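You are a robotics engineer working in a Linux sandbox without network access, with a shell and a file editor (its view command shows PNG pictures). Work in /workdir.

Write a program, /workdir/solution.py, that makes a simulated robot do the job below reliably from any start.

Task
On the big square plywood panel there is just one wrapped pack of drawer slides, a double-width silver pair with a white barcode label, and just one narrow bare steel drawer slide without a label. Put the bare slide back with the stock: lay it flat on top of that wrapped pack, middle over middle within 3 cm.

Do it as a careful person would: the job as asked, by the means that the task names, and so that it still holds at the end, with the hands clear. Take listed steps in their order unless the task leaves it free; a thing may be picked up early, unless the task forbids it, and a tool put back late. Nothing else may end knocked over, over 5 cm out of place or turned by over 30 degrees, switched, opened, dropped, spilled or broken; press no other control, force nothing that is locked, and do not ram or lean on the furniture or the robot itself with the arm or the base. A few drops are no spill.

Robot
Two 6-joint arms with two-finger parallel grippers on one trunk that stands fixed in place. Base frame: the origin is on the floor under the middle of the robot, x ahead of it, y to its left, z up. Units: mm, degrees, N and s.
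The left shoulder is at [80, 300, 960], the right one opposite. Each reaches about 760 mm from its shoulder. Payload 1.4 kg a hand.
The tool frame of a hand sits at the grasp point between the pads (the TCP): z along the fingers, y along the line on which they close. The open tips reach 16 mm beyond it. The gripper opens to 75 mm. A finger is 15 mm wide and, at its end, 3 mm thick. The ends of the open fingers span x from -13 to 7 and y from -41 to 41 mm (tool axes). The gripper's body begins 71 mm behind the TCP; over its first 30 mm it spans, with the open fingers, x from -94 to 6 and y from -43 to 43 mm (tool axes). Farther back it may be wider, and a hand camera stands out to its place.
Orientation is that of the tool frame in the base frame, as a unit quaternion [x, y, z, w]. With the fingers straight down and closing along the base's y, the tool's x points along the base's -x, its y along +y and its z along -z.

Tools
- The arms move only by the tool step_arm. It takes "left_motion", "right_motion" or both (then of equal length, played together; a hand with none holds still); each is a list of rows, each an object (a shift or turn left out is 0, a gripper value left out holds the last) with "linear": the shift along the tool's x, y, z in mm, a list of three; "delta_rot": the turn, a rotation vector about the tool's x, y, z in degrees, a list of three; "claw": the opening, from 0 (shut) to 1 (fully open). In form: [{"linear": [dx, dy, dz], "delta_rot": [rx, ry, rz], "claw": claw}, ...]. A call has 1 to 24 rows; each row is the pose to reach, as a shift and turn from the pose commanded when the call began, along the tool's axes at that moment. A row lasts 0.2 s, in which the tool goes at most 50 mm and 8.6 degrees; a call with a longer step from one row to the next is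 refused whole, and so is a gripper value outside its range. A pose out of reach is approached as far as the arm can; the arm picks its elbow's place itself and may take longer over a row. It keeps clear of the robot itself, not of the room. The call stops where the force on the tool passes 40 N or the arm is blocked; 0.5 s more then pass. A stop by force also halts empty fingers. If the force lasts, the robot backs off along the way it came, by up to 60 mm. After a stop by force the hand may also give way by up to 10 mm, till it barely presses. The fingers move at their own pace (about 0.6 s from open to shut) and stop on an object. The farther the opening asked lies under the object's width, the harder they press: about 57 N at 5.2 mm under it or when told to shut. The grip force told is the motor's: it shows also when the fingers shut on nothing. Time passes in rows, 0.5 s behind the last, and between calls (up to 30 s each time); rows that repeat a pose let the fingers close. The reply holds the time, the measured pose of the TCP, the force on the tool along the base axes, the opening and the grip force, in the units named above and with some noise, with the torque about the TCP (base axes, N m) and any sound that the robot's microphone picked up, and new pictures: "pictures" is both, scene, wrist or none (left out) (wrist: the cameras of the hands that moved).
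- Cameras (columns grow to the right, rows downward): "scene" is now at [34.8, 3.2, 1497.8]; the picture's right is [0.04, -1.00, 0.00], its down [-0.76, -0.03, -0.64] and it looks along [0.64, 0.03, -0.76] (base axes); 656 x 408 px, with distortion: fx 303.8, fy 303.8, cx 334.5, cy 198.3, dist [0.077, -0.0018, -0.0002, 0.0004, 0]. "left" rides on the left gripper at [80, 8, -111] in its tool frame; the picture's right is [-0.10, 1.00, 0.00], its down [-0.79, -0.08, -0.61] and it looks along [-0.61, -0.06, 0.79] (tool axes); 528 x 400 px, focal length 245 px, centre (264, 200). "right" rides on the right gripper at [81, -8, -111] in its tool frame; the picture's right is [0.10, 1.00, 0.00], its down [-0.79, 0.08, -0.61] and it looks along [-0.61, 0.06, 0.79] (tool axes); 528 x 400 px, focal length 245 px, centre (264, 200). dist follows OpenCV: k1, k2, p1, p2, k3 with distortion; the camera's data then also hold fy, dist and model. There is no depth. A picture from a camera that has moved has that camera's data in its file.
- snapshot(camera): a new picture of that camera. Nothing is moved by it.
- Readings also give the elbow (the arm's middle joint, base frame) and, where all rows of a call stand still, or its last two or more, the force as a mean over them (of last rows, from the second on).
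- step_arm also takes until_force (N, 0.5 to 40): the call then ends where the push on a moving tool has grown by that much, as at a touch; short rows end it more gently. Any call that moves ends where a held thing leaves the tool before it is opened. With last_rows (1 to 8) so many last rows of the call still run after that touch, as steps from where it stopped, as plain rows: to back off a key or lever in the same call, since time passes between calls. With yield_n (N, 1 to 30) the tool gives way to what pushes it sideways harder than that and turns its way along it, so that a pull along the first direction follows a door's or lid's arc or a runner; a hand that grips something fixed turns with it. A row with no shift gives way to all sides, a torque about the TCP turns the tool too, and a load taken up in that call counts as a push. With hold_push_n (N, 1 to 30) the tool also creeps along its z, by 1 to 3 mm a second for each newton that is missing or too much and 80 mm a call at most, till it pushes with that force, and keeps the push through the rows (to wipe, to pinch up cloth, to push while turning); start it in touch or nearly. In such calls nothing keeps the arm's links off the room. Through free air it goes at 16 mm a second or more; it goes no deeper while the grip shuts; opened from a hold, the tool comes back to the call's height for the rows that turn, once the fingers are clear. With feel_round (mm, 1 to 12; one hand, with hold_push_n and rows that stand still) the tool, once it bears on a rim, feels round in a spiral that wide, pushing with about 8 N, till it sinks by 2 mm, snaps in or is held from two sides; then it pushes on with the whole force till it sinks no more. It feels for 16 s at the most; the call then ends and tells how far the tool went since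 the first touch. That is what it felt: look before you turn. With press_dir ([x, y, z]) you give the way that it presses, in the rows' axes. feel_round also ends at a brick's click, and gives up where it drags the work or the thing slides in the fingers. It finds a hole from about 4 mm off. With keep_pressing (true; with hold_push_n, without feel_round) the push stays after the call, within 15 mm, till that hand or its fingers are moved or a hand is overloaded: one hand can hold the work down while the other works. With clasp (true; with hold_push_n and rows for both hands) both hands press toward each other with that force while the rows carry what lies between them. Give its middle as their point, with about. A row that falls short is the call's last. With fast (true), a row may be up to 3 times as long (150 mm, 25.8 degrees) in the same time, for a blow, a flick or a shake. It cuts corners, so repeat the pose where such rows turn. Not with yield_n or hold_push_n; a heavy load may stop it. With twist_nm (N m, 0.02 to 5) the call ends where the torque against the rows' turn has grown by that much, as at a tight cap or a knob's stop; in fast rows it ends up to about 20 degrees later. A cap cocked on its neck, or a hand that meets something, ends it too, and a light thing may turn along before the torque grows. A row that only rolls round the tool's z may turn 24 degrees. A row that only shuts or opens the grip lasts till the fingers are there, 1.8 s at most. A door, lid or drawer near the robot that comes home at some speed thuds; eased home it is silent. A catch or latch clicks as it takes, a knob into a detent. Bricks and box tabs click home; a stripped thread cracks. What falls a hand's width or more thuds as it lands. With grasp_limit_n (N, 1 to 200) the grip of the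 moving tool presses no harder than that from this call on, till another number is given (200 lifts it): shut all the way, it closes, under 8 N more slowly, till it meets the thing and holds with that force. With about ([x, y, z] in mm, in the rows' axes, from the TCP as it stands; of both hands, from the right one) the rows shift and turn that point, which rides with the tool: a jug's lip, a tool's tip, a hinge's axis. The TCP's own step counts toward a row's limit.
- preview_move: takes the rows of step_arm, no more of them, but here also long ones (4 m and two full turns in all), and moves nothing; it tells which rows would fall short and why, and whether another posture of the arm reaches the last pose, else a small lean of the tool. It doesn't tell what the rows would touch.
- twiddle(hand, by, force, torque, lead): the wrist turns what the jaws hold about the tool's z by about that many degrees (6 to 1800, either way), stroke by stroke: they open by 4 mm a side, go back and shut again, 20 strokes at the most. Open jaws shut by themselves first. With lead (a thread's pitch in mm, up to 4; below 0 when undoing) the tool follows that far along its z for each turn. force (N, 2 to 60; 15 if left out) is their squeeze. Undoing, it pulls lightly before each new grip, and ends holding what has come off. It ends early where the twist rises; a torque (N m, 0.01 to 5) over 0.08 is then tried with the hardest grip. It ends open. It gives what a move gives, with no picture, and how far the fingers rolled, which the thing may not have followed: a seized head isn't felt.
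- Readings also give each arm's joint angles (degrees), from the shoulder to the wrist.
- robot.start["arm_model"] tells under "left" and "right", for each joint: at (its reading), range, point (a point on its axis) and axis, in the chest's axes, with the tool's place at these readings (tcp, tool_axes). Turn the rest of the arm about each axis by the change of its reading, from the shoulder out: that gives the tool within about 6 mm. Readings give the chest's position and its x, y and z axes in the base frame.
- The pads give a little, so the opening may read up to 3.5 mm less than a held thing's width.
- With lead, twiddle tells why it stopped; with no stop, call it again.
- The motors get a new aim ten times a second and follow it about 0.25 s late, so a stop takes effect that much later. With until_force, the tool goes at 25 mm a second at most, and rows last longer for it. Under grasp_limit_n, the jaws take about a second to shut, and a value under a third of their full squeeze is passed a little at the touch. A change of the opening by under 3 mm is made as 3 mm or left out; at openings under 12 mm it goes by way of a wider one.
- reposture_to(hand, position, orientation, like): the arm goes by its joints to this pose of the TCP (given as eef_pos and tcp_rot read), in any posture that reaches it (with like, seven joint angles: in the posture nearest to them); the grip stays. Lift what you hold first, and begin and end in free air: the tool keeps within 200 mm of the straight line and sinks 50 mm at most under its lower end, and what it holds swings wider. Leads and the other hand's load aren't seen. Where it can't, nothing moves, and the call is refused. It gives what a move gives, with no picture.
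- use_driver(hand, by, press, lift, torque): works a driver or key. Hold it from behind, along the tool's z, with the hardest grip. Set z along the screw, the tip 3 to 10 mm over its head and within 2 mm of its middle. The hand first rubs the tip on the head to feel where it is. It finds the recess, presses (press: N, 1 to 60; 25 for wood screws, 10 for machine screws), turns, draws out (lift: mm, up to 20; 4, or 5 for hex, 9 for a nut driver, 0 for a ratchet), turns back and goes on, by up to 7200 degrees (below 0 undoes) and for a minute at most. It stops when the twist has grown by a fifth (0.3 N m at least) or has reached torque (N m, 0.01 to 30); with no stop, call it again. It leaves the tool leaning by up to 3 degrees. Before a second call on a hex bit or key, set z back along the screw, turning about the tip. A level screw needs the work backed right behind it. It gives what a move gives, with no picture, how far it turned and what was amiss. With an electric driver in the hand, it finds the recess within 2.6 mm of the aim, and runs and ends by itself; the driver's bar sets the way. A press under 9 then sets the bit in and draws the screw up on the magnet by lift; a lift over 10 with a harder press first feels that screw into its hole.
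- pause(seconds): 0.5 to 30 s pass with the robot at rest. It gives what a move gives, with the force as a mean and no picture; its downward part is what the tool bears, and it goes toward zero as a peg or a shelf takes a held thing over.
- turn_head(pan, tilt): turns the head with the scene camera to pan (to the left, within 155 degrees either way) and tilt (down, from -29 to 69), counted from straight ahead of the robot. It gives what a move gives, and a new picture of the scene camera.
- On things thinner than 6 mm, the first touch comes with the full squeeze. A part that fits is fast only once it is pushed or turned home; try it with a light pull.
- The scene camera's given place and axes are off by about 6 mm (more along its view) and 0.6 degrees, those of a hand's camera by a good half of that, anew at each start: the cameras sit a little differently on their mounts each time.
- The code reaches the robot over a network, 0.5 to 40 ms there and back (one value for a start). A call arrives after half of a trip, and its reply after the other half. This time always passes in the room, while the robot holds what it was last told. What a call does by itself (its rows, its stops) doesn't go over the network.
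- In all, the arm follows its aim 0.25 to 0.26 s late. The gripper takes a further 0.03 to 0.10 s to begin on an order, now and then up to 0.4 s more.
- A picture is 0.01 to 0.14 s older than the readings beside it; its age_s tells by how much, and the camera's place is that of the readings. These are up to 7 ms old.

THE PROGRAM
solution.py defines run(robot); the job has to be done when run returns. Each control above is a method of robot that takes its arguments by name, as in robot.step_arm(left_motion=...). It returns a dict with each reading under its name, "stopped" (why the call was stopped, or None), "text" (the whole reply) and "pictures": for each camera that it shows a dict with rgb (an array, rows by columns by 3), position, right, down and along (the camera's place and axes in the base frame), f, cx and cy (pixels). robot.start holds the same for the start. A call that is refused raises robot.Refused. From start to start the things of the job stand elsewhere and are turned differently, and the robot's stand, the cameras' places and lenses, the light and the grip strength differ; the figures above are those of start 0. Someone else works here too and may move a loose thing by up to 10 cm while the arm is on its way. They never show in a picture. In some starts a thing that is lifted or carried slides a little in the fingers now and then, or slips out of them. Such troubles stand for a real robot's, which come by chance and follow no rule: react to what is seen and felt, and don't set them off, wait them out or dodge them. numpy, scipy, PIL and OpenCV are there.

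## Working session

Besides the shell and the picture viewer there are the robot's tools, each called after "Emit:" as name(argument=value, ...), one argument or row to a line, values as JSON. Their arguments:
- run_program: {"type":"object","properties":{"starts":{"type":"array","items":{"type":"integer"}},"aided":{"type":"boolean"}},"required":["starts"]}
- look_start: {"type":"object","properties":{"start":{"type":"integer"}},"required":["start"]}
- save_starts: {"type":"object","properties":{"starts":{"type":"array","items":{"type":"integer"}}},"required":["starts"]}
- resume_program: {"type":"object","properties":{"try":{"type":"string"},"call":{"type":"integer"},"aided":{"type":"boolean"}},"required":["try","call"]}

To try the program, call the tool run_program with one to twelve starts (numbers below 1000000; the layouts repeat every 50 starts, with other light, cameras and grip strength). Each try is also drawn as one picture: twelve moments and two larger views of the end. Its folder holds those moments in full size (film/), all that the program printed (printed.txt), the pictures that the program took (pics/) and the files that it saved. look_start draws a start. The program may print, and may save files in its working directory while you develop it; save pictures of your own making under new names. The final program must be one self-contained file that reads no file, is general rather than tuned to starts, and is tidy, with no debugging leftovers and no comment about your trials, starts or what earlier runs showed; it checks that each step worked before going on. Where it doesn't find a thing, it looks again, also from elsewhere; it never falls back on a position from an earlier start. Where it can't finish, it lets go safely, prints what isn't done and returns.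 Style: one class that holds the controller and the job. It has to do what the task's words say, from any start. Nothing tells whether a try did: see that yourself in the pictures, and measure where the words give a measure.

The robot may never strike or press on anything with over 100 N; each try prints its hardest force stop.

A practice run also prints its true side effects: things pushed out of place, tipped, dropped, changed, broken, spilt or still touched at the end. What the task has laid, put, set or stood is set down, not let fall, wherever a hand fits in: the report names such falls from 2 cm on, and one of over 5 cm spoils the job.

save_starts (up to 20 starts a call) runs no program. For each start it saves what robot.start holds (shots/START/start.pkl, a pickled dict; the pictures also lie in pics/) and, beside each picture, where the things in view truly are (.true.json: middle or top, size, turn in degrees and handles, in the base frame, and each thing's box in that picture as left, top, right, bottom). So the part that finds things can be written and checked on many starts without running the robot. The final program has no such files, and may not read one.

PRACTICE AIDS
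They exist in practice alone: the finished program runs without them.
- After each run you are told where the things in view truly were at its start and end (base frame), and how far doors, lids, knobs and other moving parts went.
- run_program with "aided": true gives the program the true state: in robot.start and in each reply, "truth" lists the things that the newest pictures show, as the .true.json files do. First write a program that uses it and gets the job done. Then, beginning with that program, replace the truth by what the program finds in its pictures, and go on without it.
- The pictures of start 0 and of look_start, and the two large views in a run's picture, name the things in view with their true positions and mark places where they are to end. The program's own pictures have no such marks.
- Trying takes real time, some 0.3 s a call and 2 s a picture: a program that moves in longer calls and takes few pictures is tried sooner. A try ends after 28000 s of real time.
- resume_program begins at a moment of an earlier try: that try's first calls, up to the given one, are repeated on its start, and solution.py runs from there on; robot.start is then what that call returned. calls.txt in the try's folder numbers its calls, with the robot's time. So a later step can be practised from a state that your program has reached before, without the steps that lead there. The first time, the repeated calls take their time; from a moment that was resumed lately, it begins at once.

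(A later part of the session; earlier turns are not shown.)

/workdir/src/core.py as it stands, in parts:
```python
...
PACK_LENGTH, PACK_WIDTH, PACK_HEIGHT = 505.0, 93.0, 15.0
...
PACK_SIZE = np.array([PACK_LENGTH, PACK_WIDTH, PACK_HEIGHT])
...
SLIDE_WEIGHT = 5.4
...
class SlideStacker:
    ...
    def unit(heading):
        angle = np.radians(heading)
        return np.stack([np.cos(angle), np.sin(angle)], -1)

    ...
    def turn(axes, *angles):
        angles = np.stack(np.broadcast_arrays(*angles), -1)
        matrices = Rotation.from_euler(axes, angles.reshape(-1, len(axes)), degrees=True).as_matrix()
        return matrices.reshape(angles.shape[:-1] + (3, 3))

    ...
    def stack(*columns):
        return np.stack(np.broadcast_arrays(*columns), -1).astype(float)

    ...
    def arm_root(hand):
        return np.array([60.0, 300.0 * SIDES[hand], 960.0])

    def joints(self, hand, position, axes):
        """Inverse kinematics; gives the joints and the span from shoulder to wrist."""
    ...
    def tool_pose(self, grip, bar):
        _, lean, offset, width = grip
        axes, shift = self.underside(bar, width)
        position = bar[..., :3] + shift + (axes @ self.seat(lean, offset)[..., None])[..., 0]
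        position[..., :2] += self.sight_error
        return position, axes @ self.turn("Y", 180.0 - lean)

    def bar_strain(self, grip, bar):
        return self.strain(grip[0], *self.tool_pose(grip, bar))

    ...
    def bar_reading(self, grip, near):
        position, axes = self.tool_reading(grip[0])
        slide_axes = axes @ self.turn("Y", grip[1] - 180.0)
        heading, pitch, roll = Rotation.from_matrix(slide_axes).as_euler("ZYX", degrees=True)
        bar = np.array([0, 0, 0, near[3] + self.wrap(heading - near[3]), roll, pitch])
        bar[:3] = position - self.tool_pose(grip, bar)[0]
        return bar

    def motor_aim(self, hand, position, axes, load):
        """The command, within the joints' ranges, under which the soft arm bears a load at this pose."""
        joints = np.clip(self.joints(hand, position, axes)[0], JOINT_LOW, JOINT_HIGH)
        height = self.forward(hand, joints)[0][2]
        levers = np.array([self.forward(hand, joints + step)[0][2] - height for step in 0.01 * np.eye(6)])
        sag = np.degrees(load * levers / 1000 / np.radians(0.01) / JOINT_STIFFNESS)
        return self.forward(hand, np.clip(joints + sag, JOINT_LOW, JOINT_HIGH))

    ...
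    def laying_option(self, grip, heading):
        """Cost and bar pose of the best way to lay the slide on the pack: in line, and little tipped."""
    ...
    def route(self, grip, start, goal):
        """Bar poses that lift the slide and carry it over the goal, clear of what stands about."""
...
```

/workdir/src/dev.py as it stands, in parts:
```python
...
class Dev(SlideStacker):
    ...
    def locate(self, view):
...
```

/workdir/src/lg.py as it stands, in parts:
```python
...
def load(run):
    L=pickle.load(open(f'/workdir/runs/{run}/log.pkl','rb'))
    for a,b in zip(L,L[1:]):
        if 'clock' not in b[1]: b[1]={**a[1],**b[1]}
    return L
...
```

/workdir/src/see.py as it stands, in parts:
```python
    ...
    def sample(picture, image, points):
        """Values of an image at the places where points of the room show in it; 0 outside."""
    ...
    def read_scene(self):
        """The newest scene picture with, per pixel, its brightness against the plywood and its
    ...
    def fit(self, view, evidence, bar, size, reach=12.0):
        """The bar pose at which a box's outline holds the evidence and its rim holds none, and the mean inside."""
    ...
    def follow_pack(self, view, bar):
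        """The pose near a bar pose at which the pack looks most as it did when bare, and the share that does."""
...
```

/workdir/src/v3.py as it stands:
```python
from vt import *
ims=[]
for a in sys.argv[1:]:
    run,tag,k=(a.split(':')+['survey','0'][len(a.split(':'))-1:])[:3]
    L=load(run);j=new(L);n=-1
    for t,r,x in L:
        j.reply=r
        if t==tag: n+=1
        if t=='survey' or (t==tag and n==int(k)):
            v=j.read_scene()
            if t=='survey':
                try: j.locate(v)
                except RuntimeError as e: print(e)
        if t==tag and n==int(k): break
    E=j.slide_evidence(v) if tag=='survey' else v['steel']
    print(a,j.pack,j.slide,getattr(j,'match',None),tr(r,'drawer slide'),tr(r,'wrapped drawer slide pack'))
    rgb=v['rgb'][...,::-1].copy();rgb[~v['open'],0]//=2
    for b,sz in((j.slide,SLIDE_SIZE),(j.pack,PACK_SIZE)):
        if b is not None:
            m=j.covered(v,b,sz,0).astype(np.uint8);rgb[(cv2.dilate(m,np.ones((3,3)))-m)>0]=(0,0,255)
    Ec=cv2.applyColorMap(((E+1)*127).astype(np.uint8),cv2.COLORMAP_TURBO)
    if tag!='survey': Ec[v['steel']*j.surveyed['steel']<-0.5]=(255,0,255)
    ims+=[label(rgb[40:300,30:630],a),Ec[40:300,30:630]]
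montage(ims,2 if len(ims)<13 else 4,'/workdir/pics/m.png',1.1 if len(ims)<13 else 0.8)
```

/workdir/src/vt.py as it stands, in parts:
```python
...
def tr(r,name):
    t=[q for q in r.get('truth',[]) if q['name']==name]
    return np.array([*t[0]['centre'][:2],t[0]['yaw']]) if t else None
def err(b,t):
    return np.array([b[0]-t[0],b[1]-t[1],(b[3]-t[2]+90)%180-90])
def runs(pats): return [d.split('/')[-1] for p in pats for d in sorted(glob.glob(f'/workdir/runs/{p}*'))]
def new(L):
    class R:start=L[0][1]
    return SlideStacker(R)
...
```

```bash
cd /workdir/src; cat > d8.py <<'E'
from vt import *
from scipy.spatial.transform import Rotation as Rt
run=sys.argv[1];L=load(run);j=new(L);n=0
for i,(t,r,x) in enumerate(L):
    j.reply=r
    if t=='survey': j.locate(j.read_scene())
    if t=='grip' and x['grip'][2]==0:
        n+=1
        if n!=int(sys.argv[2]): continue
        g=x['grip'];start=x['bar'];err=(j.bar_reading(g,start)-start)*[1,1,0,1,0,0]
        _,goal=j.laying_option(g,start[3])
        way=j.route(g,start+err,goal+err)
        lift=min(np.argmax(way[:,2]>way[-1,2]-1)+1,len(way)-1)
        last=None
        for k,b in enumerate(way):
            p,a=j.tool_pose(g,b);P,A=j.motor_aim(g[0],p,a,SLIDE_WEIGHT)
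            print(k-lift+1,b,'st%.2f'%j.bar_strain(g,b),'tcp',p,'cmd',P,'J',j.joints(g[0],p,a)[0],'Jc',j.joints(g[0],P,A)[0], '' if last is None else 'step %.0f %.1f'%(np.linalg.norm(P-last[0]),np.degrees(Rt.from_matrix(last[1].T@A).magnitude())))
            last=P,A
        for t2,r2,x2 in L[i:i+3]: print(r2['clock'],r2[g[0]+'_eef_pos'],r2[g[0]+'_joint angles'],r2['stopped'])
        print(L[i+2][1]['text'])
E
python d8.py 025_start125 1; python d8.py 025_start167 2
```

```text
-8 [536.  126.4 932.  -88.8   4.    0. ] st0.50 tcp [534.6 134.4 950.9] cmd [541.7 128.9 974.2] J [-14.6  47.3  31.1  88.9 -27.7 -72.1] Jc [-14.6  45.5  30.   87.6 -28.9 -72.2] 
-7 [539.4 126.4 940.3 -88.8  10.    0. ] st0.00 tcp [535.9 134.4 961.3] cmd [546.2 128.5 987.3] J [-15.2  39.6  43.   78.9 -25.9 -72. ] Jc [-15.2  37.8  41.7  76.9 -27.  -72.3] step 14 6.9
-6 [542.8 126.4 948.5 -88.8  12.    0. ] st0.00 tcp [538.5 134.4 970.2] cmd [549.5 128.5 997.3] J [-15.3  38.3  43.6  77.7 -25.4 -72.1] Jc [-15.3  36.4  42.3  75.5 -26.3 -72.4] step 11 2.3
-5 [546.2 126.4 956.8 -88.8  14.    0. ] st0.00 tcp [541.1 134.4 979.1] cmd [ 552.6  128.5 1007.3] J [-15.4  37.   44.2  76.6 -24.8 -72.2] Jc [-15.4  35.1  42.9  74.1 -25.7 -72.6] step 11 2.3
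-4 [549.6 126.4 965.  -88.8  16.    0. ] st0.00 tcp [543.7 134.3 987.9] cmd [ 555.7  128.5 1017.4] J [-15.5  35.8  44.7  75.4 -24.2 -72.4] Jc [-15.5  33.9  43.4  72.7 -25.1 -72.7] step 11 2.3
-3 [553.  126.4 973.3 -88.8  18.    0. ] st0.00 tcp [546.3 134.3 996.8] cmd [ 558.7  128.5 1027.5] J [-15.6  34.6  45.2  74.2 -23.6 -72.5] Jc [-15.6  32.7  43.9  71.3 -24.4 -72.9] step 11 2.3
-2 [556.3 126.4 981.6 -88.8  20.    0. ] st0.00 tcp [ 548.9  134.3 1005.6] cmd [ 561.6  128.6 1037.7] J [-15.8  33.4  45.7  73.  -23.1 -72.7] Jc [-15.8  31.5  44.4  69.9 -23.8 -73.1] step 11 2.3
-1 [559.7 126.4 989.8 -88.8  22.    0. ] st0.00 tcp [ 551.4  134.3 1014.3] cmd [ 564.4  128.6 1047.8] J [-15.9  32.3  46.2  71.9 -22.5 -72.9] Jc [-15.9  30.4  44.8  68.5 -23.2 -73.4] step 11 2.3
0 [571.4 125.6 993.  -88.9  24.    0. ] st0.00 tcp [ 562.2  133.6 1018. ] cmd [ 575.5  128.  1053.5] J [-15.8  33.4  44.4  70.8 -22.1 -73.4] Jc [-15.8  31.4  43.   67.2 -22.7 -74. ] step 12 2.3
1 [588.2 124.4 993.  -89.1  26.    0. ] st0.00 tcp [ 578.2  132.4 1018.5] cmd [ 591.7  126.9 1056.2] J [-15.5  36.   41.   70.  -21.9 -74.1] Jc [-15.5  33.9  39.6  66.2 -22.5 -74.7] step 16 2.3
2 [605.  123.2 993.  -89.3  30.    0. ] st0.00 tcp [ 593.2  131.2 1019.3] cmd [ 607.5  125.8 1061. ] J [-15.5  35.9  42.8  64.8 -21.1 -75. ] Jc [-15.5  33.8  41.3  60.5 -21.6 -75.7] step 17 4.6
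3 [621.8 122.  993.  -89.5  32.    0. ] st0.01 tcp [ 609.1  130.  1019.6] cmd [ 623.4  124.7 1063.8] J [-15.3  38.6  39.3  64.  -20.9 -75.7] Jc [-15.3  36.5  37.8  59.5 -21.4 -76.5] step 16 2.3
4 [638.6 120.8 993.  -89.7  36.    0. ] st0.00 tcp [ 624.   128.8 1020.3] cmd [ 638.7  123.7 1068.6] J [-15.2  38.7  41.2  58.5 -20.2 -76.7] Jc [-15.2  36.5  39.6  53.6 -20.6 -77.5] step 16 4.6
5 [655.4 119.6 993.  -89.9  40.    0. ] st0.00 tcp [ 638.9  127.7 1020.8] cmd [ 653.6  122.8 1073.2] J [-15.1  39.   42.9  52.9 -19.7 -77.7] Jc [-15.1  36.8  41.3  47.7 -20.  -78.6] step 16 4.5
6 [672.2 118.4 993.  -90.1  44.    0. ] st0.00 tcp [ 653.8  126.5 1021.1] cmd [ 668.1  121.9 1077.7] J [-15.   39.6  44.3  47.3 -19.2 -78.7] Jc [-15.   37.3  42.7  41.8 -19.5 -79.6] step 15 4.5
7 [689.  117.2 993.  -90.3  48.    0. ] st0.00 tcp [ 668.7  125.4 1021.3] cmd [ 682.3  121.1 1082. ] J [-14.9  40.5  45.5  41.7 -18.8 -79.7] Jc [-14.9  38.1  43.8  35.9 -19.  -80.8] step 15 4.5
8 [705.8 116.  993.  -90.5  52.    0. ] st0.00 tcp [ 683.5  124.3 1021.4] cmd [ 696.2  120.4 1086. ] J [-14.7  41.8  46.3  36.2 -18.5 -80.8] Jc [-14.7  39.3  44.5  30.  -18.7 -81.9] step 14 4.4
9 [722.6 114.8 993.  -90.7  56.    0. ] st0.00 tcp [ 698.4  123.2 1021.4] cmd [ 709.7  119.8 1089.8] J [-14.6  43.4  46.5  30.8 -18.2 -81.9] Jc [-14.6  40.9  44.8  24.3 -18.4 -83. ] step 14 4.4
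10 [739.4 113.6 993.  -90.9  60.    0. ] st0.00 tcp [ 713.2  122.1 1021.2] cmd [ 722.9  119.2 1093.2] J [-14.4  45.4  46.3  25.5 -18.1 -82.9] Jc [-14.4  42.8  44.5  18.8 -18.3 -84.1] step 14 4.4
11 [756.2 112.4 993.  -91.   64.    0. ] st0.00 tcp [ 728.1  121.  1020.8] cmd [ 735.9  118.7 1096.2] J [-14.2  47.8  45.4  20.4 -18.1 -84. ] Jc [-14.2  45.2  43.5  13.5 -18.2 -85.2] step 13 4.3
12 [773.  111.2 993.  -91.2  68.    0. ] st0.00 tcp [ 743.   119.9 1020.4] cmd [ 748.6  118.2 1098.8] J [-14.   50.7  43.6  15.6 -18.1 -85. ] Jc [-14.   48.   41.8   8.5 -18.2 -86.3] step 13 4.3
13 [789.8 110.  993.  -91.4  72.    0. ] st0.00 tcp [ 757.9  118.8 1019.8] cmd [ 761.2  117.8 1101. ] J [-13.7  54.2  40.9  11.3 -18.3 -86. ] Jc [-13.7  51.5  39.    4.  -18.3 -87.3] step 13 4.3
14 [804.8 108.9 993.  -91.6  76.    0. ] st0.09 tcp [ 771.2  117.9 1019. ] cmd [ 771.8  117.6 1102.6] J [-13.5  57.7  38.1   7.  -18.4 -87. ] Jc [-13.5  54.9  36.2  -0.5 -18.5 -88.3] step 11 4.2
75.2 [534.1, 134.6, 950.5] [14.6, 44.8, 0.0, 49.9, 71.2, 62.2, -72.2] None
79.7 [560.2, 136.3, 1008.7] [15.6, 33.9, 0.0, 59.0, 57.1, 68.1, -73.3] None
82.6 [675.6, 128.1, 977.3] [14.7, 44.0, 0.0, 62.0, 23.9, 72.2, -80.3] stopped in row 9 (left hand): the arm was blocked; the commanded pose is now the measured one
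clock: 82.6
left_eef_pos: [675.6, 128.1, 977.3]
left_tcp_rot: [0.704, 0.556, 0.109, 0.428]
left_force: [0.4, -0.4, -4.1]
left_torque: [0.04, 0.02, 0.04]
left_grip_width: 45.4
left_finger_force: 54.8
left_joint angles: [14.7, 44.0, 0.0, 62.0, 23.9, 72.2, -80.3]
left_elbow: [257.1, 247.8, 1150.0]
right_eef_pos: [221.2, -556.1, 1067.5]
right_tcp_rot: [0.697, 0.676, -0.066, 0.231]
right_force: [-0.6, -0.3, 0.1]
right_torque: [0.02, 0.01, -0.02]
right_grip_width: 74.9
right_finger_force: 0.0
right_joint angles: [-62.0, -8.0, 0.0, 94.1, 66.2, 89.9, 29.7]
right_elbow: [52.0, -285.2, 1220.8]
left joints allow a turn about the tool's z of: [30.0, -200.0]
chest position: [0.1, -0.2, 960.1]
chest axes: [[1.0, 0.0, -0.0001], [0.0, 1.0, 0.0], [0.0001, 0.0, 1.0]]
head pan, tilt: [0.0, 48.0]
stops so far: 1
stopped in row 9 (left hand): the arm was blocked; the commanded pose is now the measured one
-8 [ 509.4  125.5  932.  -101.7    8.     0. ] st0.16 tcp [508.1 132.5 952.4] cmd [516.4 128.4 973.6] J [-19.   39.7  42.9  86.9 -18.8 -82.3] Jc [-19.   38.   41.7  85.6 -19.2 -82.5] 
-7 [ 510.8  125.5  940.4 -101.7   10.     0. ] st0.02 tcp [508.9 132.6 961.5] cmd [517.9 128.4 983.6] J [-19.1  37.6  44.6  85.3 -18.6 -82.3] Jc [-19.1  35.9  43.4  83.8 -18.9 -82.6] step 10 2.3
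-6 [ 512.3  125.5  948.8 -101.7   12.     0. ] st0.00 tcp [509.6 132.8 970.5] cmd [519.4 128.4 993.6] J [-19.1  35.6  46.2  83.7 -18.3 -82.3] Jc [-19.1  33.9  45.   81.9 -18.6 -82.6] step 10 2.3
-5 [ 513.8  125.5  957.2 -101.7   14.     0. ] st0.00 tcp [510.3 132.9 979.6] cmd [ 520.9  128.4 1003.6] J [-19.2  33.7  47.7  82.1 -18.  -82.4] Jc [-19.2  31.9  46.4  80.2 -18.3 -82.7] step 10 2.3
-4 [ 515.3  125.5  965.6 -101.7   16.     0. ] st0.00 tcp [511.1 133.1 988.6] cmd [ 522.2  128.4 1013.7] J [-19.2  31.8  49.1  80.6 -17.8 -82.4] Jc [-19.2  30.   47.8  78.4 -18.  -82.8] step 10 2.3
-3 [ 516.8  125.5  974.  -101.7   18.     0. ] st0.00 tcp [511.7 133.2 997.5] cmd [ 523.5  128.4 1023.8] J [-19.3  30.   50.4  79.1 -17.5 -82.4] Jc [-19.3  28.2  49.1  76.7 -17.7 -82.9] step 10 2.3
-2 [ 518.2  125.5  982.4 -101.7   20.     0. ] st0.00 tcp [ 512.4  133.4 1006.5] cmd [ 524.7  128.5 1034. ] J [-19.3  28.3  51.7  77.7 -17.2 -82.5] Jc [-19.3  26.5  50.4  74.9 -17.4 -82.9] step 10 2.3
-1 [ 519.7  125.5  990.8 -101.7   22.     0. ] st0.00 tcp [ 513.1  133.6 1015.4] cmd [ 525.7  128.6 1044.2] J [-19.4  26.6  52.9  76.2 -17.  -82.5] Jc [-19.4  24.8  51.5  73.2 -17.2 -83.1] step 10 2.3
0 [ 532.2  122.5  993.  -101.6   24.     0. ] st0.00 tcp [ 524.6  130.7 1018.1] cmd [ 537.8  125.6 1048.9] J [-19.3  27.6  51.5  74.6 -16.7 -82.6] Jc [-19.3  25.8  50.1  71.4 -16.9 -83.2] step 13 2.3
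1 [ 548.5  118.4  993.  -101.5   26.     0. ] st0.00 tcp [ 540.1  126.8 1018.5] cmd [ 553.7  121.6 1051.8] J [-19.3  29.7  49.   73.  -16.4 -82.7] Jc [-19.3  27.8  47.6  69.5 -16.6 -83.3] step 17 2.3
2 [ 564.8  114.3  993.  -101.3   28.     0. ] st0.00 tcp [ 555.5  122.9 1019. ] cmd [ 569.5  117.7 1054.7] J [-19.2  31.9  46.5  71.4 -16.2 -82.8] Jc [-19.2  30.   45.   67.7 -16.3 -83.4] step 17 2.3
3 [ 581.2  110.2  993.  -101.2   30.     0. ] st0.00 tcp [ 570.9  118.9 1019.3] cmd [ 585.2  113.7 1057.6] J [-19.1  34.2  43.7  69.9 -15.9 -82.9] Jc [-19.1  32.2  42.2  66.  -16.  -83.6] step 16 2.3
4 [ 597.5  106.1  993.  -101.1   32.     0. ] st0.00 tcp [ 586.3  115.  1019.7] cmd [ 600.7  109.8 1060.6] J [-19.1  36.7  40.7  68.5 -15.6 -83. ] Jc [-19.1  34.6  39.2  64.3 -15.7 -83.7] step 16 2.3
5 [ 613.8  102.   993.  -101.    36.     0. ] st0.00 tcp [ 600.8  111.2 1020.3] cmd [ 615.7  106.  1065.5] J [-19.1  36.4  43.3  62.3 -15.1 -83.2] Jc [-19.1  34.3  41.7  57.7 -15.1 -84. ] step 16 4.6
6 [ 630.2   97.9  993.  -100.9   38.     0. ] st0.00 tcp [ 616.2  107.3 1020.6] cmd [ 631.   102.2 1068.5] J [-19.1  39.   40.1  60.9 -14.8 -83.3] Jc [-19.1  36.8  38.5  56.1 -14.8 -84.1] step 16 2.3
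7 [ 646.5   93.8  993.  -100.7   42.     0. ] st0.00 tcp [ 630.6  103.5 1021. ] cmd [ 645.4   98.5 1073.3] J [-19.1  39.1  42.4  54.6 -14.3 -83.6] Jc [-19.1  36.8  40.8  49.4 -14.2 -84.5] step 16 4.5
8 [ 662.8   89.7  993.  -100.6   44.     0. ] st0.04 tcp [ 645.9   99.5 1021.2] cmd [ 660.3   94.8 1076.3] J [-19.1  42.   38.8  53.3 -14.  -83.7] Jc [-19.1  39.7  37.2  48.  -14.  -84.7] step 16 2.3
9 [ 679.2   85.6  993.  -100.5   48.     0. ] st0.00 tcp [ 660.3   95.8 1021.4] cmd [ 674.1   91.3 1080.8] J [-19.1  42.5  40.8  47.1 -13.5 -84.1] Jc [-19.1  40.1  39.1  41.3 -13.4 -85.1] step 15 4.5
10 [ 695.5   81.5  993.  -100.4   52.     0. ] st0.00 tcp [ 674.7   92.  1021.5] cmd [ 687.5   87.9 1085.1] J [-19.2  43.4  42.2  40.9 -13.  -84.5] Jc [-19.2  41.   40.4  34.8 -12.9 -85.5] step 15 4.5
11 [ 711.8   77.4  993.  -100.3   56.     0. ] st0.00 tcp [ 689.    88.2 1021.4] cmd [ 700.6   84.6 1089.1] J [-19.2  44.7  43.   34.8 -12.5 -84.9] Jc [-19.2  42.2  41.2  28.5 -12.4 -86. ] step 14 4.4
12 [ 728.2   73.3  993.  -100.1   58.     0. ] st0.08 tcp [ 704.4   84.2 1021.3] cmd [ 714.9   81.  1091.6] J [-19.1  48.4  38.2  34.  -12.3 -85.1] Jc [-19.1  45.8  36.5  27.5 -12.2 -86.3] step 15 2.2
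13 [ 734.9   71.6  993.  -100.1   60.     0. ] st0.02 tcp [ 710.1   82.7 1021.2] cmd [ 719.9   79.8 1093.3] J [-19.2  48.8  39.1  30.8 -12.1 -85.4] Jc [-19.2  46.3  37.3  24.1 -12.  -86.6] step 5 2.2
219.2 [508.1, 132.6, 954.9] [18.9, 39.6, 0.0, 56.4, 73.3, 70.8, -82.4] None
223.4 [522.1, 131.2, 1013.7] [19.3, 28.1, 0.0, 65.2, 61.4, 73.0, -82.4] None
227.0 [692.9, 86.6, 986.9] [19.1, 49.2, 0.0, 53.7, 23.2, 77.1, -83.2] stopped in row 13 (left hand): the arm was blocked; the commanded pose is now the measured one
clock: 227.0
left_eef_pos: [692.9, 86.6, 986.9]
left_tcp_rot: [0.722, 0.515, 0.155, 0.435]
left_force: [-2.1, -0.1, -1.2]
left_torque: [-0.04, 0.33, 0.06]
left_grip_width: 45.1
left_finger_force: 52.6
left_joint angles: [19.1, 49.2, 0.0, 53.7, 23.2, 77.1, -83.2]
left_elbow: [267.8, 228.0, 1132.0]
right_eef_pos: [223.3, -557.3, 1067.8]
right_tcp_rot: [0.695, 0.678, -0.066, 0.232]
right_force: [0.7, 0.2, 0.0]
right_torque: [0.04, -0.02, 0.01]
right_grip_width: 54.9
right_finger_force: 0.0
right_joint angles: [-61.8, -7.7, 0.0, 93.8, 65.9, 89.9, 29.7]
right_elbow: [53.0, -287.0, 1222.0]
left joints allow a turn about the tool's z of: [30.0, -50.0]
chest position: [-0.1, -0.1, 960.1]
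chest axes: [[1.0, 0.0, 0.0], [0.0, 1.0, 0.0], [0.0, 0.0, 1.0]]
head pan, tilt: [0.0, 48.0]
stops so far: 1
stopped in row 13 (left hand): the arm was blocked; the commanded pose is now the measured one
```

```bash
cd /workdir/src; cat > d9.py <<'E'
from vt import *
rows=[]
for run in runs(sys.argv[1:]):
    try: L=load(run)
    except Exception: continue
    j=new(L)
    for i,(t,r,x) in enumerate(L):
        if t=='over' and x and r.get('truth'):
            q=[q for q in r['truth'] if q['name']=='drawer slide']
            if not q: continue
            h=x['grip'][0];reach=np.linalg.norm(x['bar'][:2]-j.arm_root(h)[:2])
            rows.append((abs(x['bar'][4]),reach,x['bar'][2],x['read'][2]-x['bar'][2],q[0]['foot_top_z'][0]-x['read'][2],q[0]['foot_top_z'][0]-x['bar'][2],q[0]['foot_top_z'][0]-947,q[0]['centre'][2]-938,run,x['grip'][1]))
for r in sorted(rows): print('roll %3.0f reach %3.0f plan %4.0f read %4.0f true-read %4.0f true-plan %4.0f clear %4.0f cz %3.0f %s %s'%r)
E
python d9.py 016 017 018 019 020 021 022 024 025
```

```text
roll   8 reach 555 plan  979 read    5 true-read   -5 true-plan    0 clear   32 cz  54 022_start78 -30
roll  10 reach 461 plan  979 read    2 true-read   -1 true-plan    1 clear   33 cz  53 017_start84 15
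roll  16 reach 533 plan  979 read   -1 true-read   -4 true-plan   -5 clear   27 cz  47 016_start23 35
roll  18 reach 532 plan  979 read    0 true-read   -1 true-plan   -1 clear   31 cz  57 022_start89 35
roll  18 reach 567 plan  979 read   -2 true-read    2 true-plan    0 clear   32 cz  55 021_start26 35
roll  20 reach 576 plan  979 read    0 true-read   -5 true-plan   -5 clear   27 cz  50 016_start22 35
roll  22 reach 519 plan  979 read    1 true-read  -14 true-plan  -13 clear   19 cz  53 016_start21 35
roll  22 reach 578 plan  979 read   -2 true-read  -13 true-plan  -15 clear   17 cz  48 017_start72 35
roll  22 reach 584 plan  979 read   -1 true-read  -17 true-plan  -18 clear   14 cz  44 020_start72 35
roll  22 reach 585 plan  979 read    1 true-read   -8 true-plan   -7 clear   25 cz  51 019_start72 35
roll  24 reach 522 plan  979 read   -1 true-read  -10 true-plan  -11 clear   21 cz  46 017_start71 35
roll  24 reach 577 plan  979 read   -4 true-read    3 true-plan   -1 clear   31 cz  55 021_start39 35
roll  24 reach 607 plan  979 read   -3 true-read  -17 true-plan  -20 clear   12 cz  48 021_start27 -30
roll  26 reach 577 plan  979 read   -1 true-read    1 true-plan    0 clear   32 cz  59 022_start89 35
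roll  26 reach 591 plan  979 read   -4 true-read    2 true-plan   -2 clear   30 cz  57 017_start68 35
roll  26 reach 594 plan  979 read   -4 true-read    2 true-plan   -2 clear   30 cz  56 016_start18 35
roll  26 reach 598 plan  979 read   -5 true-read    4 true-plan   -1 clear   31 cz  56 022_start76 35
roll  32 reach 578 plan  979 read   -3 true-read  -23 true-plan  -26 clear    6 cz  41 016_start24 30
roll  32 reach 579 plan  979 read    1 true-read  -14 true-plan  -13 clear   19 cz  50 017_start74 -10
roll  32 reach 586 plan  979 read    3 true-read   -3 true-plan    0 clear   32 cz  60 021_start28 20
roll  32 reach 640 plan  979 read    1 true-read  -14 true-plan  -13 clear   19 cz  53 022_start81 -30
roll  34 reach 631 plan  979 read   -5 true-read  -24 true-plan  -29 clear    3 cz  39 022_start77 35
roll  34 reach 635 plan  979 read    1 true-read   -1 true-plan    0 clear   32 cz  65 022_start83 -30
roll  38 reach 633 plan  978 read   -3 true-read   -3 true-plan   -6 clear   25 cz  57 021_start33 20
roll  38 reach 647 plan  979 read   -1 true-read  -11 true-plan  -12 clear   20 cz  48 024_start100 -30
roll  40 reach 609 plan  978 read   -3 true-read   -3 true-plan   -6 clear   25 cz  56 021_start35 25
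roll  40 reach 616 plan  979 read   -4 true-read  -27 true-plan  -31 clear    1 cz  37 021_start32 35
roll  40 reach 618 plan  979 read   -3 true-read    4 true-plan    1 clear   33 cz  62 021_start36 30
roll  44 reach 683 plan  976 read   -2 true-read  -11 true-plan  -12 clear   17 cz  48 021_start31 35
roll  50 reach 682 plan  975 read   -4 true-read  -12 true-plan  -16 clear   12 cz  49 016_start34 35
roll  56 reach 703 plan  973 read    2 true-read  -28 true-plan  -26 clear    0 cz  43 016_start17 35
roll  56 reach 710 plan  974 read   -4 true-read  -22 true-plan  -26 clear    1 cz  40 021_start29 35
roll  60 reach 724 plan  972 read   -4 true-read   -2 true-plan   -6 clear   19 cz  51 017_start62 -15
roll  60 reach 738 plan  973 read    2 true-read  -28 true-plan  -26 clear    0 cz  39 021_start38 -25
roll  62 reach 712 plan  993 read  -10 true-read  -21 true-plan  -31 clear   15 cz  52 025_start167 -5
roll  62 reach 733 plan  993 read  -12 true-read  -26 true-plan  -38 clear    8 cz  50 025_start79 35
roll  62 reach 741 plan  993 read   -6 true-read  -12 true-plan  -18 clear   28 cz  63 025_start79 35
roll  66 reach 721 plan  970 read    1 true-read   11 true-plan   12 clear   35 cz  69 017_start52 20
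roll  68 reach 749 plan  970 read  -10 true-read   10 true-plan   -1 clear   22 cz  58 017_start53 -5
roll  70 reach 730 plan  993 read   -8 true-read    1 true-plan   -7 clear   39 cz  77 025_start152 30
roll  72 reach 772 plan  993 read   -7 true-read  -23 true-plan  -30 clear   16 cz  55 025_start125 30
roll  72 reach 778 plan  970 read   11 true-read  -17 true-plan   -6 clear   17 cz  49 024_start125 35
roll  74 reach 772 plan  969 read    6 true-read    1 true-plan    7 clear   29 cz  69 017_start53 25
roll  74 reach 783 plan  969 read  -13 true-read   -5 true-plan  -18 clear    4 cz  42 021_start66 15
roll  76 reach 765 plan  993 read   -9 true-read   -2 true-plan  -11 clear   35 cz  79 025_start153 5
roll  76 reach 771 plan  969 read    4 true-read   -2 true-plan    2 clear   24 cz  65 016_start37 25
roll  78 reach 789 plan  993 read  -14 true-read   -3 true-plan  -17 clear   29 cz  64 025_start166 10
```

```bash
cd /workdir/src; python v3.py 025_start166:survey:9 025_start166:survey:10 025_start166:survey:19 025_start79:survey:6 025_start125:survey:12
```

```text
025_start166:survey:9 [822.6  72.8 932.   76.    0.    0. ] [619.4 116.5 932.   75.9   0.    0. ] 0.42207439571770755 [600. 123.  76.] [798.  82.  76.]
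025_start166:survey:10 [822.6  72.8 932.   76.    0.    0. ] [603.5 135.  932.   73.6   0.    0. ] 0.4309150005475749 [585. 142.  73.] [798.  82.  76.]
025_start166:survey:19 [828.2  71.  932.   76.5   0.    0. ] [784.5  66.1 947.   75.3   0.    0. ] 0.700960700785183 [808.  85.  76.] [798.  81.  76.]
025_start79:survey:6 [736.2 -23.8 932.   83.8   0.    0. ] [743.9 -60.7 947.   84.8   0.    0. ] 0.6930000868329281 [738. -10.  86.] [723. -13.  84.]
025_start125:survey:12 [813.9 108.6 932.   88.4   0.    0. ] [777.2 118.1 947.   91.2   0.    0. ] 0.6948360765101698 [774. 108.  93.] [809. 102. -92.]
```

View /workdir/pics/m.png

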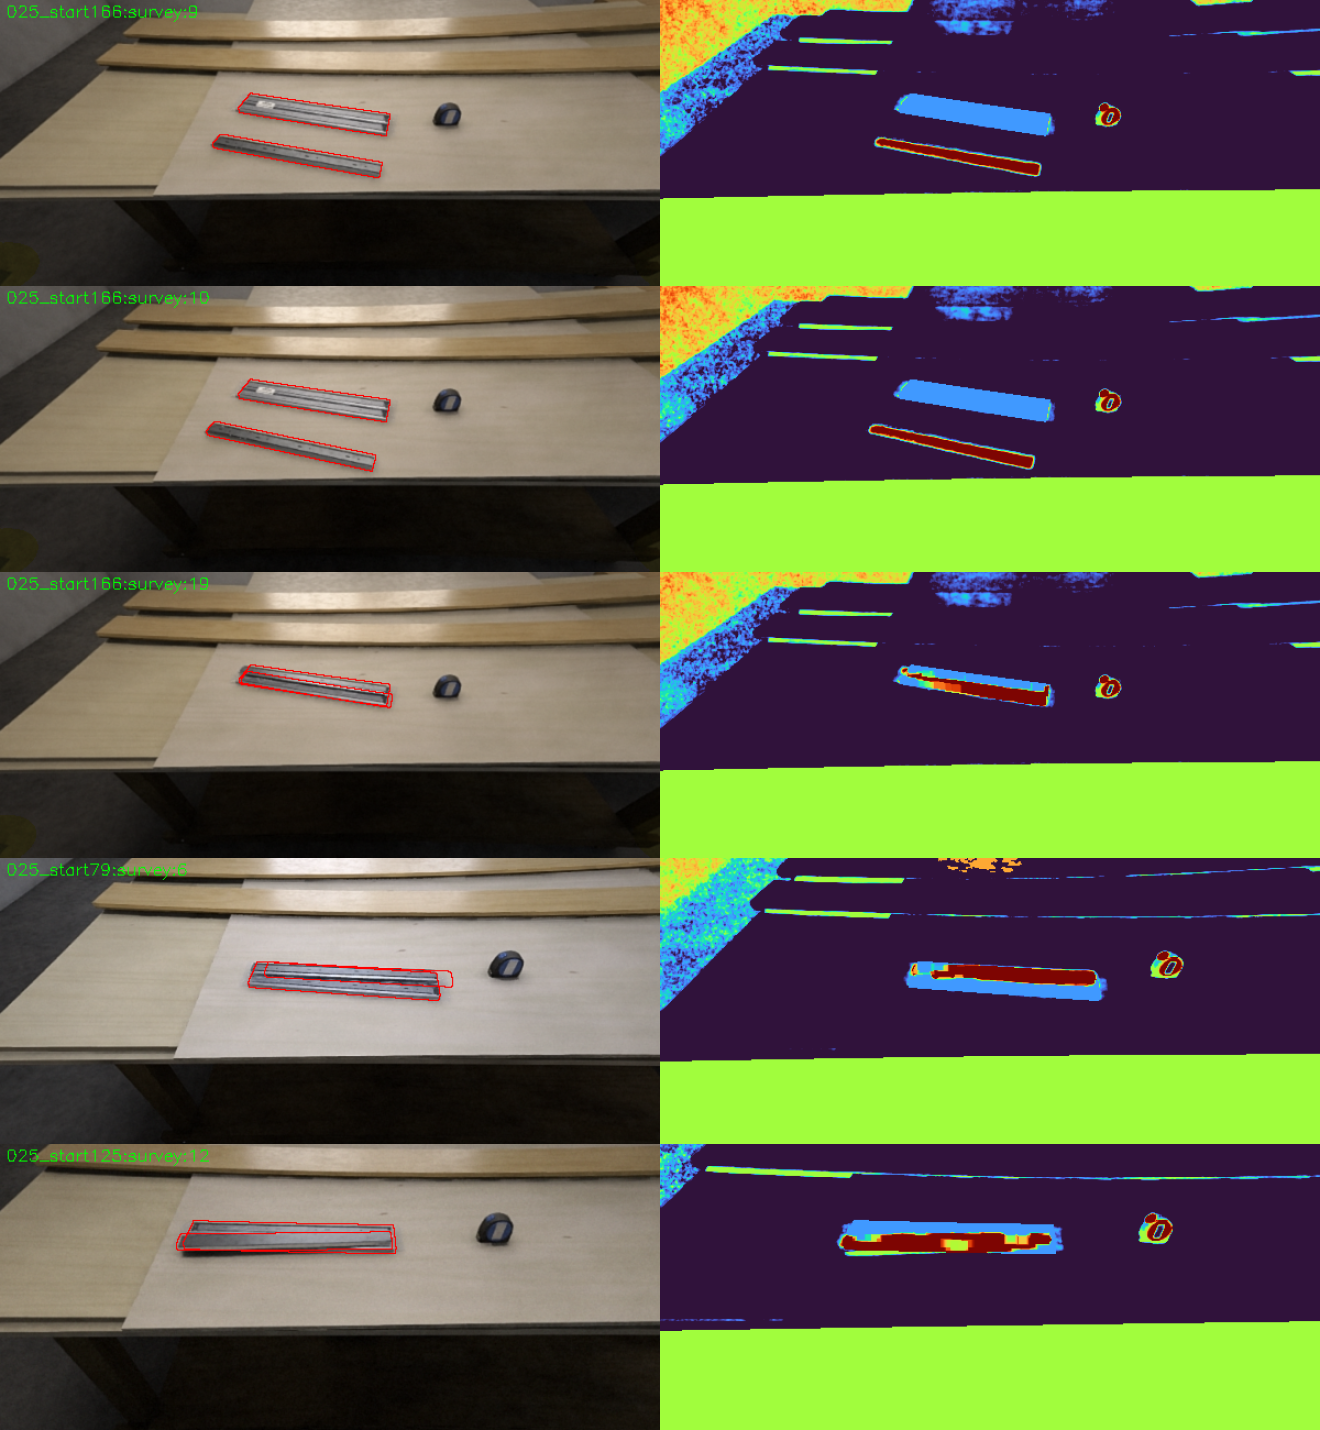

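```bash
cd /workdir/src; cat c6.py; cat > e1.py <<'E'
from vt import *
run=sys.argv[1];L=load(run);j=new(L);n=-1
for t,r,x in L:
    j.reply=r
    if t=='survey':
        n+=1;v=j.read_scene()
        if n in eval(sys.argv[2]):
            before,pose,m0=j.bare_pack;bar=j.pack
            card=j.stack(np.linspace(-265,265,60)[:,None],np.arange(-58,59,3.0),PACK_HEIGHT-3).reshape(-1,3)
            detail=j.sample(before,before['detail'],pose[:3]+card@j.turn('Z',-pose[3]));k=np.abs(detail)>0.04;card,detail=card[k],detail[k]
            out=[]
            for a in range(-12,13,2):
                b=bar+[*(a*j.unit(bar[3]+90)),0,0,0,0]
                out.append(np.exp(-((j.sample(v,v['detail'],b[:3]+card@j.turn('Z',-b[3]))-detail)/0.04)**2).mean())
            print(n,'prior',bar[:4],np.round(np.array(out)*100),'follow',j.follow_pack(v,bar),'fit',j.fit(v,v['steel'],bar,PACK_SIZE),j.fit(v,v['steel'],bar,PACK_SIZE,reach=0.5)[1],m0)
        j.locate(v)
        if n in eval(sys.argv[2]): print('   ->',j.pack[:4],j.slide[:4],tr(r,'wrapped drawer slide pack'),tr(r,'drawer slide'))
E
python e1.py 025_start166 '[10,11,12,13,14,21,22]'; nproc
```

```text
from vt import *
from multiprocessing import Pool
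def one(run):
    L=load(run);j=new(L);out=run[4:]
    for i,(tag,r,x) in enumerate(L):
        j.reply=r
        if tag=='survey':
            try: j.locate(j.read_scene())
            except RuntimeError as e: out+=f' FAIL {e}';continue
            es,ep=err(j.slide,tr(r,'drawer slide')),err(j.pack,tr(r,'wrapped drawer slide pack'))
            out+=f" | {'ON' if j.slide[2]>940 else 'S'}{(es-ep).round().astype(int)} m{j.match:.2f}"
        elif tag in('hover','over') and r.get('pictures'):
            j.flicker=60
            j.disturbed(x['bar'] if tag=='over' else None);out+=f" {tag[0]}:{j.count}"
            if tag=='hover':
                j.aim[x['grip'][0]]=x['aim'];j.match=0
                j.sight_slide(x['grip'][0],j.slide[:2]+x['grip'][2]*j.unit(x['bar'][3]) if x['grip'][3] else j.slide[:2]);out+=f" w{j.sight_error.round().astype(int)}/{j.match:.2f}"
    return out.replace('[ ','[').replace('  ',' ')
with Pool(2) as p: print('\n'.join(p.map(one,runs(sys.argv[1:]))))
10 prior [822.6  72.8 932.   76. ] [16. 18. 22. 32. 42. 62. 99. 62. 42. 32. 23. 15. 12.] follow (array([822.6,  72.8, 932. ,  76. ,   0. ,   0. ]), np.float32(0.98968816)) fit (array([822.1,  72.3, 932. ,  76. ,   0. ,   0. ]), np.float64(0.7677946948171966)) 0.7677954240111761 0.763847018414577
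   -> [822.6  72.8 932.   76. ] [603.5 135.  932.   73.6] [798.  82.  76.] [585. 142.  73.]
11 prior [822.6  72.8 932.   76. ] [15. 18. 22. 32. 42. 62. 99. 63. 42. 32. 24. 15. 12.] follow (array([822.6,  72.8, 932. ,  76. ,   0. ,   0. ]), np.float32(0.9900799)) fit (array([822.6,  72.8, 932. ,  76. ,   0. ,   0. ]), np.float64(0.7509545061549706)) 0.7509671146868088 0.7677954240111761
   -> [822.6  72.8 932.   76. ] [525.2 259.7 932.   71.7] [798.  82.  76.] [513. 269.  72.]
12 prior [822.6  72.8 932.   76. ] [23. 27. 37. 44. 43. 43. 46. 32. 23. 18. 14.  9.  9.] follow (array([828.2,  72.8, 932. ,  76.4,   0. ,   0. ]), np.float32(0.4596862)) fit (array([822.9,  72.3, 932. ,  76.1,   0. ,   0. ]), np.float64(0.7932637491568191)) 0.7932291675430937 0.7509671146868088
   -> [828.2  72.8 932.   76.4] [781.2  54.1 947.   75.1] [798.  82.  76.] [808.  85.  76.]
13 prior [828.2  72.8 932.   76.4] [15. 15. 19. 23. 30. 39. 46. 43. 41. 41. 30. 21. 16.] follow (array([828.3,  73.2, 932. ,  76.4,   0. ,   0. ]), np.float32(0.45943117)) fit (array([823.2,  73.5, 932. ,  76.2,   0. ,   0. ]), np.float64(0.791893040796026)) 0.7747241328899418 0.7509671146868088
   -> [828.3  73.2 932.   76.4] [784.2  65.9 947.   75.2] [798.  82.  76.] [808.  85.  76.]
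14 prior [828.3  73.2 932.   76.4] [15. 15. 19. 24. 30. 40. 45. 42. 40. 41. 29. 20. 15.] follow (array([827.8,  71.3, 932. ,  76.5,   0. ,   0. ]), np.float32(0.4558841)) fit (array([822.6,  70.9, 932. ,  76.3,   0. ,   0. ]), np.float64(0.795055156160158)) 0.7781577670988664 0.7509671146868088
   -> [827.8  71.3 932.   76.5] [784.7  66.2 947.   75. ] [798.  81.  76.] [808.  85.  76.]
21 prior [828.1  70.6 932.   76.5] [15. 15. 19. 23. 30. 40. 45. 42. 41. 41. 31. 21. 16.] follow (array([828.2,  71. , 932. ,  76.5,   0. ,   0. ]), np.float32(0.45378274)) fit (array([823.6,  71.3, 932. ,  76.2,   0. ,   0. ]), np.float64(0.7959759390544769)) 0.78081155891999 0.7509671146868088
   -> [828.2  71.  932.   76.5] [784.5  66.2 947.   75.2] [798.  81.  76.] [809.  85.  76.]
22 prior [828.2  71.  932.   76.5] [15. 15. 17. 22. 26. 36. 44. 44. 41. 41. 35. 25. 17.] follow (array([822.7,  73.1, 932. ,  75.9,   0. ,   0. ]), np.float32(0.4595416)) fit (array([822.5,  71.4, 932. ,  76.2,   0. ,   0. ]), np.float64(0.7934229044796897)) 0.7698725417416757 0.7509671146868088
   -> [822.7  73.1 932.   75.9] [830.4  76.4 947.   76.7] [797.  82.  76.] [808.  85.  76.]
2
```

```bash
cd /workdir/src; mkdir -p v3s; cp core.py see.py job.py dev.py v3s/
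cat > reg.py <<'E'
from vt import *
from multiprocessing import Pool
import os
def one(run):
    try: L=load(run)
    except Exception: return []
    j=new(L);out=[];n=-1
    for i,(tag,r,x) in enumerate(L):
        j.reply=r
        if tag=='survey':
            n+=1
            s,p=tr(r,'drawer slide'),tr(r,'wrapped drawer slide pack')
            j.like=-1
            try: j.locate(j.read_scene())
            except RuntimeError as e: out.append((run,n,None,str(e)));continue
            if s is None or p is None: continue
            es,ep=err(j.slide,s),err(j.pack,p)
            q=[q for q in r['truth'] if q['name']=='drawer slide'][0]
            out.append((run,n,es-ep,j.slide[2]>940,q['centre'][2],q['tilt'],j.match,j.like,(s-p)[:2],j.pack[:4].copy()))
    return out
if __name__=='__main__':
    with Pool(2) as p: res=[o for l in p.map(one,runs(sys.argv[2:]),1) for o in l]
    pickle.dump(res,open(sys.argv[1],'wb'))
    on=[o for o in res if o[2] is not None and o[4]>945]
    off=[o for o in res if o[2] is not None and o[4]<=945]
    for name,g in(('on',on),('off',off)):
        e=np.array([o[2] for o in g]);print(name,len(g),'mean',e.mean(0),'rms',np.sqrt((e**2).mean(0)),'q90',np.quantile(np.linalg.norm(e[:,:2],axis=1),[.5,.9,.99]))
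    for o in res:
        if o[2] is None: print(o)
        elif (o[4]>945 and np.linalg.norm(o[2][:2])>9) or np.linalg.norm(o[2][:2])>16 or (o[3]!=(o[4]>950) ): print(o[0],o[1],o[2],'ON' if o[3] else 'off','z',o[4],'t',o[5],'m%.2f l%.2f'%(o[6],o[7]),o[8])
E
time python reg.py /tmp/reg0.pkl 015 016 017 018 019 020 021 022 024 025
```

```text
on 102 mean [-5.9 -1.  -0.2] rms [17.9  7.4  1.1] q90 [ 4.2 39.8 61.1]
off 178 mean [ 1.6  2.1 -0.1] rms [12.9  7.3  0.6] q90 [ 4.4  8.2 82.4]
016_start34 1 [-9.3 -0.8 -0.7] ON z 953.0 t 0 m0.97 l-1.00 [1. 4.]
017_start74 1 [ 4.5  9.2 -1.1] ON z 953.0 t 0 m0.75 l-1.00 [-59. -63.]
017_start84 1 [31.2  9.8  1. ] off z 948.0 t 10 m0.82 l-1.00 [-36. -83.]
('018_start72', 0, None, 'the slide was not found')
('018_start72', 1, None, 'the slide was not found')
('018_start72', 2, None, 'the slide was not found')
('018_start72', 3, None, 'the slide was not found')
('018_start72', 4, None, 'the slide was not found')
('018_start72', 5, None, 'the slide was not found')
('018_start72', 6, None, 'the slide was not found')
('018_start72', 7, None, 'the slide was not found')
('018_start72', 8, None, 'the slide was not found')
('018_start72', 9, None, 'the slide was not found')
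('018_start72', 10, None, 'the slide was not found')
('018_start72', 11, None, 'the slide was not found')
('018_start72', 12, None, 'the slide was not found')
('018_start72', 13, None, 'the slide was not found')
('018_start72', 14, None, 'the slide was not found')
('018_start72', 15, None, 'the slide was not found')
('018_start72', 16, None, 'the slide was not found')
('018_start72', 17, None, 'the slide was not found')
('018_start72', 18, None, 'the slide was not found')
('018_start72', 19, None, 'the slide was not found')
('018_start72', 20, None, 'the slide was not found')
('018_start72', 21, None, 'the slide was not found')
('018_start72', 22, None, 'the slide was not found')
('018_start72', 23, None, 'the slide was not found')
('018_start72', 24, None, 'the slide was not found')
('018_start72', 25, None, 'the slide was not found')
('018_start72', 26, None, 'the slide was not found')
('018_start72', 27, None, 'the slide was not found')
('018_start72', 28, None, 'the slide was not found')
('018_start72', 29, None, 'the slide was not found')
('018_start72', 30, None, 'the slide was not found')
('018_start72', 31, None, 'the slide was not found')
('018_start72', 32, None, 'the slide was not found')
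('018_start72', 33, None, 'the slide was not found')
('018_start72', 34, None, 'the slide was not found')
('018_start72', 35, None, 'the slide was not found')
('018_start72', 36, None, 'the slide was not found')
('018_start72', 37, None, 'the slide was not found')
('018_start72', 38, None, 'the slide was not found')
('018_start72', 39, None, 'the slide was not found')
('018_start72', 40, None, 'the slide was not found')
('018_start72', 41, None, 'the slide was not found')
('018_start72', 42, None, 'the slide was not found')
('018_start72', 43, None, 'the slide was not found')
('018_start72', 44, None, 'the slide was not found')
('018_start72', 45, None, 'the slide was not found')
('018_start72', 46, None, 'the slide was not found')
('018_start72', 47, None, 'the slide was not found')
('018_start72', 48, None, 'the slide was not found')
('018_start72', 49, None, 'the slide was not found')
('018_start72', 50, None, 'the slide was not found')
('018_start72', 51, None, 'the slide was not found')
('018_start72', 52, None, 'the slide was not found')
('018_start72', 53, None, 'the slide was not found')
('018_start72', 54, None, 'the slide was not found')
('018_start72', 55, None, 'the slide was not found')
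('018_start72', 56, None, 'the slide was not found')
('018_start72', 57, None, 'the slide was not found')
('018_start72', 58, None, 'the slide was not found')
('018_start72', 59, None, 'the slide was not found')
('018_start72', 60, None, 'the slide was not found')
('018_start72', 61, None, 'the slide was not found')
('018_start72', 62, None, 'the slide was not found')
('018_start72', 63, None, 'the slide was not found')
('018_start72', 64, None, 'the slide was not found')
('018_start72', 65, None, 'the slide was not found')
('018_start72', 66, None, 'the slide was not found')
('018_start72', 67, None, 'the slide was not found')
('018_start72', 68, None, 'the slide was not found')
('018_start72', 69, None, 'the slide was not found')
('018_start72', 70, None, 'the slide was not found')
('018_start72', 71, None, 'the slide was not found')
('018_start72', 72, None, 'the slide was not found')
('018_start72', 73, None, 'the slide was not found')
('018_start72', 74, None, 'the slide was not found')
('018_start72', 75, None, 'the slide was not found')
('018_start72', 76, None, 'the slide was not found')
('018_start72', 77, None, 'the slide was not found')
('018_start72', 78, None, 'the slide was not found')
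('018_start72', 79, None, 'the slide was not found')
('018_start72', 80, None, 'the slide was not found')
('018_start72', 81, None, 'the slide was not found')
('018_start72', 82, None, 'the slide was not found')
('018_start72', 83, None, 'the slide was not found')
('018_start72', 84, None, 'the slide was not found')
('018_start72', 85, None, 'the slide was not found')
('018_start72', 86, None, 'the slide was not found')
('018_start72', 87, None, 'the slide was not found')
('018_start72', 88, None, 'the slide was not found')
('018_start72', 89, None, 'the slide was not found')
('018_start72', 90, None, 'the slide was not found')
('018_start72', 91, None, 'the slide was not found')
('018_start72', 92, None, 'the slide was not found')
('018_start72', 93, None, 'the slide was not found')
('018_start72', 94, None, 'the slide was not found')
('018_start72', 95, None, 'the slide was not found')
('018_start72', 96, None, 'the slide was not found')
('018_start72', 97, None, 'the slide was not found')
('018_start72', 98, None, 'the slide was not found')
('018_start72', 99, None, 'the slide was not found')
('018_start72', 100, None, 'the slide was not found')
('018_start72', 101, None, 'the slide was not found')
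('018_start72', 102, None, 'the slide was not found')
('018_start72', 103, None, 'the slide was not found')
('018_start72', 104, None, 'the slide was not found')
('018_start72', 105, None, 'the slide was not found')
('018_start72', 106, None, 'the slide was not found')
('018_start72', 107, None, 'the slide was not found')
('018_start72', 108, None, 'the slide was not found')
('018_start72', 109, None, 'the slide was not found')
('018_start72', 110, None, 'the slide was not found')
('018_start72', 111, None, 'the slide was not found')
('018_start72', 112, None, 'the slide was not found')
('018_start72', 113, None, 'the slide was not found')
('018_start72', 114, None, 'the slide was not found')
('018_start72', 115, None, 'the slide was not found')
('018_start72', 116, None, 'the slide was not found')
('018_start72', 117, None, 'the slide was not found')
('018_start72', 118, None, 'the slide was not found')
('018_start72', 119, None, 'the slide was not found')
('018_start72', 120, None, 'the slide was not found')
('018_start72', 121, None, 'the slide was not found')
('018_start72', 122, None, 'the slide was not found')
('018_start72', 123, None, 'the slide was not found')
('019_start72', 0, None, 'the slide was not found')
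('019_start72', 1, None, 'the slide was not found')
('019_start72', 2, None, 'the slide was not found')
('019_start72', 3, None, 'the slide was not found')
('019_start72', 4, None, 'the slide was not found')
('019_start72', 5, None, 'the slide was not found')
('019_start72', 6, None, 'the slide was not found')
019_start72 7 [128.6  65.1   2.3] off z 938.0 t 0 m0.43 l-1.00 [-71. -37.]
019_start72 8 [73.8 39.9  1.5] ON z 938.0 t 0 m0.87 l-1.00 [-110.  -53.]
019_start72 9 [73.6 35.9  1.4] ON z 938.0 t 0 m0.87 l-1.00 [-110.  -48.]
019_start72 10 [-23.6 -14.   -0.4] ON z 953.0 t 0 m0.90 l-1.00 [-9. -2.]
('020_start72', 0, None, 'the slide was not found')
('020_start72', 1, None, 'the slide was not found')
024_start125 2 [7.3 9.1 1.1] off z 953.0 t 0 m0.60 l-1.00 [-45.   0.]
025_start125 15 [ 5.5 -0.8 -3.9] off z 954.0 t 180 m0.72 l-1.00 [-44.   7.]
025_start125 16 [ 5.7 -1.8 -3.9] off z 954.0 t 180 m0.72 l-1.00 [-44.   8.]
025_start125 18 [13.1 -2.6  3.3] off z 950.0 t 173 m0.85 l-1.00 [-79.   7.]
025_start152 6 [-2.5  1.9 -0.2] off z 953.0 t 0 m0.96 l-1.00 [-35.   5.]
025_start153 8 [ -4.3 -12.4  -0.2] ON z 953.0 t 0 m0.67 l-1.00 [ 1. 12.]
025_start162 9 [2.5 8.9 0.5] ON z 953.0 t 0 m0.79 l-1.00 [ -1. -18.]
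025_start162 13 [ 1.9  6.2 -0.5] off z 953.0 t 176 m0.78 l-1.00 [ 44. -68.]
025_start166 12 [-57.  -21.8  -1.3] ON z 953.0 t 0 m0.68 l-1.00 [10.  3.]
025_start166 13 [-54.2 -10.3  -1.2] ON z 953.0 t 0 m0.71 l-1.00 [10.  3.]
025_start166 14 [-53.1  -9.1  -1.4] ON z 953.0 t 0 m0.69 l-1.00 [10.  4.]
025_start166 15 [-56.4 -21.   -1.5] ON z 953.0 t 0 m0.68 l-1.00 [10.  4.]
025_start166 16 [-57.1 -22.1  -1.3] ON z 953.0 t 0 m0.67 l-1.00 [10.  4.]
025_start166 17 [-53.5  -9.   -1.2] ON z 953.0 t 0 m0.68 l-1.00 [10.  4.]
025_start166 18 [-56.6 -21.2  -1.4] ON z 953.0 t 0 m0.68 l-1.00 [10.  4.]
025_start166 19 [-53.6  -8.9  -1.2] ON z 953.0 t 0 m0.70 l-1.00 [10.  4.]
025_start166 20 [-53.8  -9.1  -1.4] ON z 953.0 t 0 m0.71 l-1.00 [10.  4.]
025_start166 21 [-54.7  -8.8  -1.2] ON z 953.0 t 0 m0.71 l-1.00 [11.  4.]
025_start79 6 [ -7.3 -40.   -1. ] ON z 953.0 t 0 m0.69 l-1.00 [15.  3.]
real	3m8.191s
user	5m30.499s
sys	0m26.686s
```

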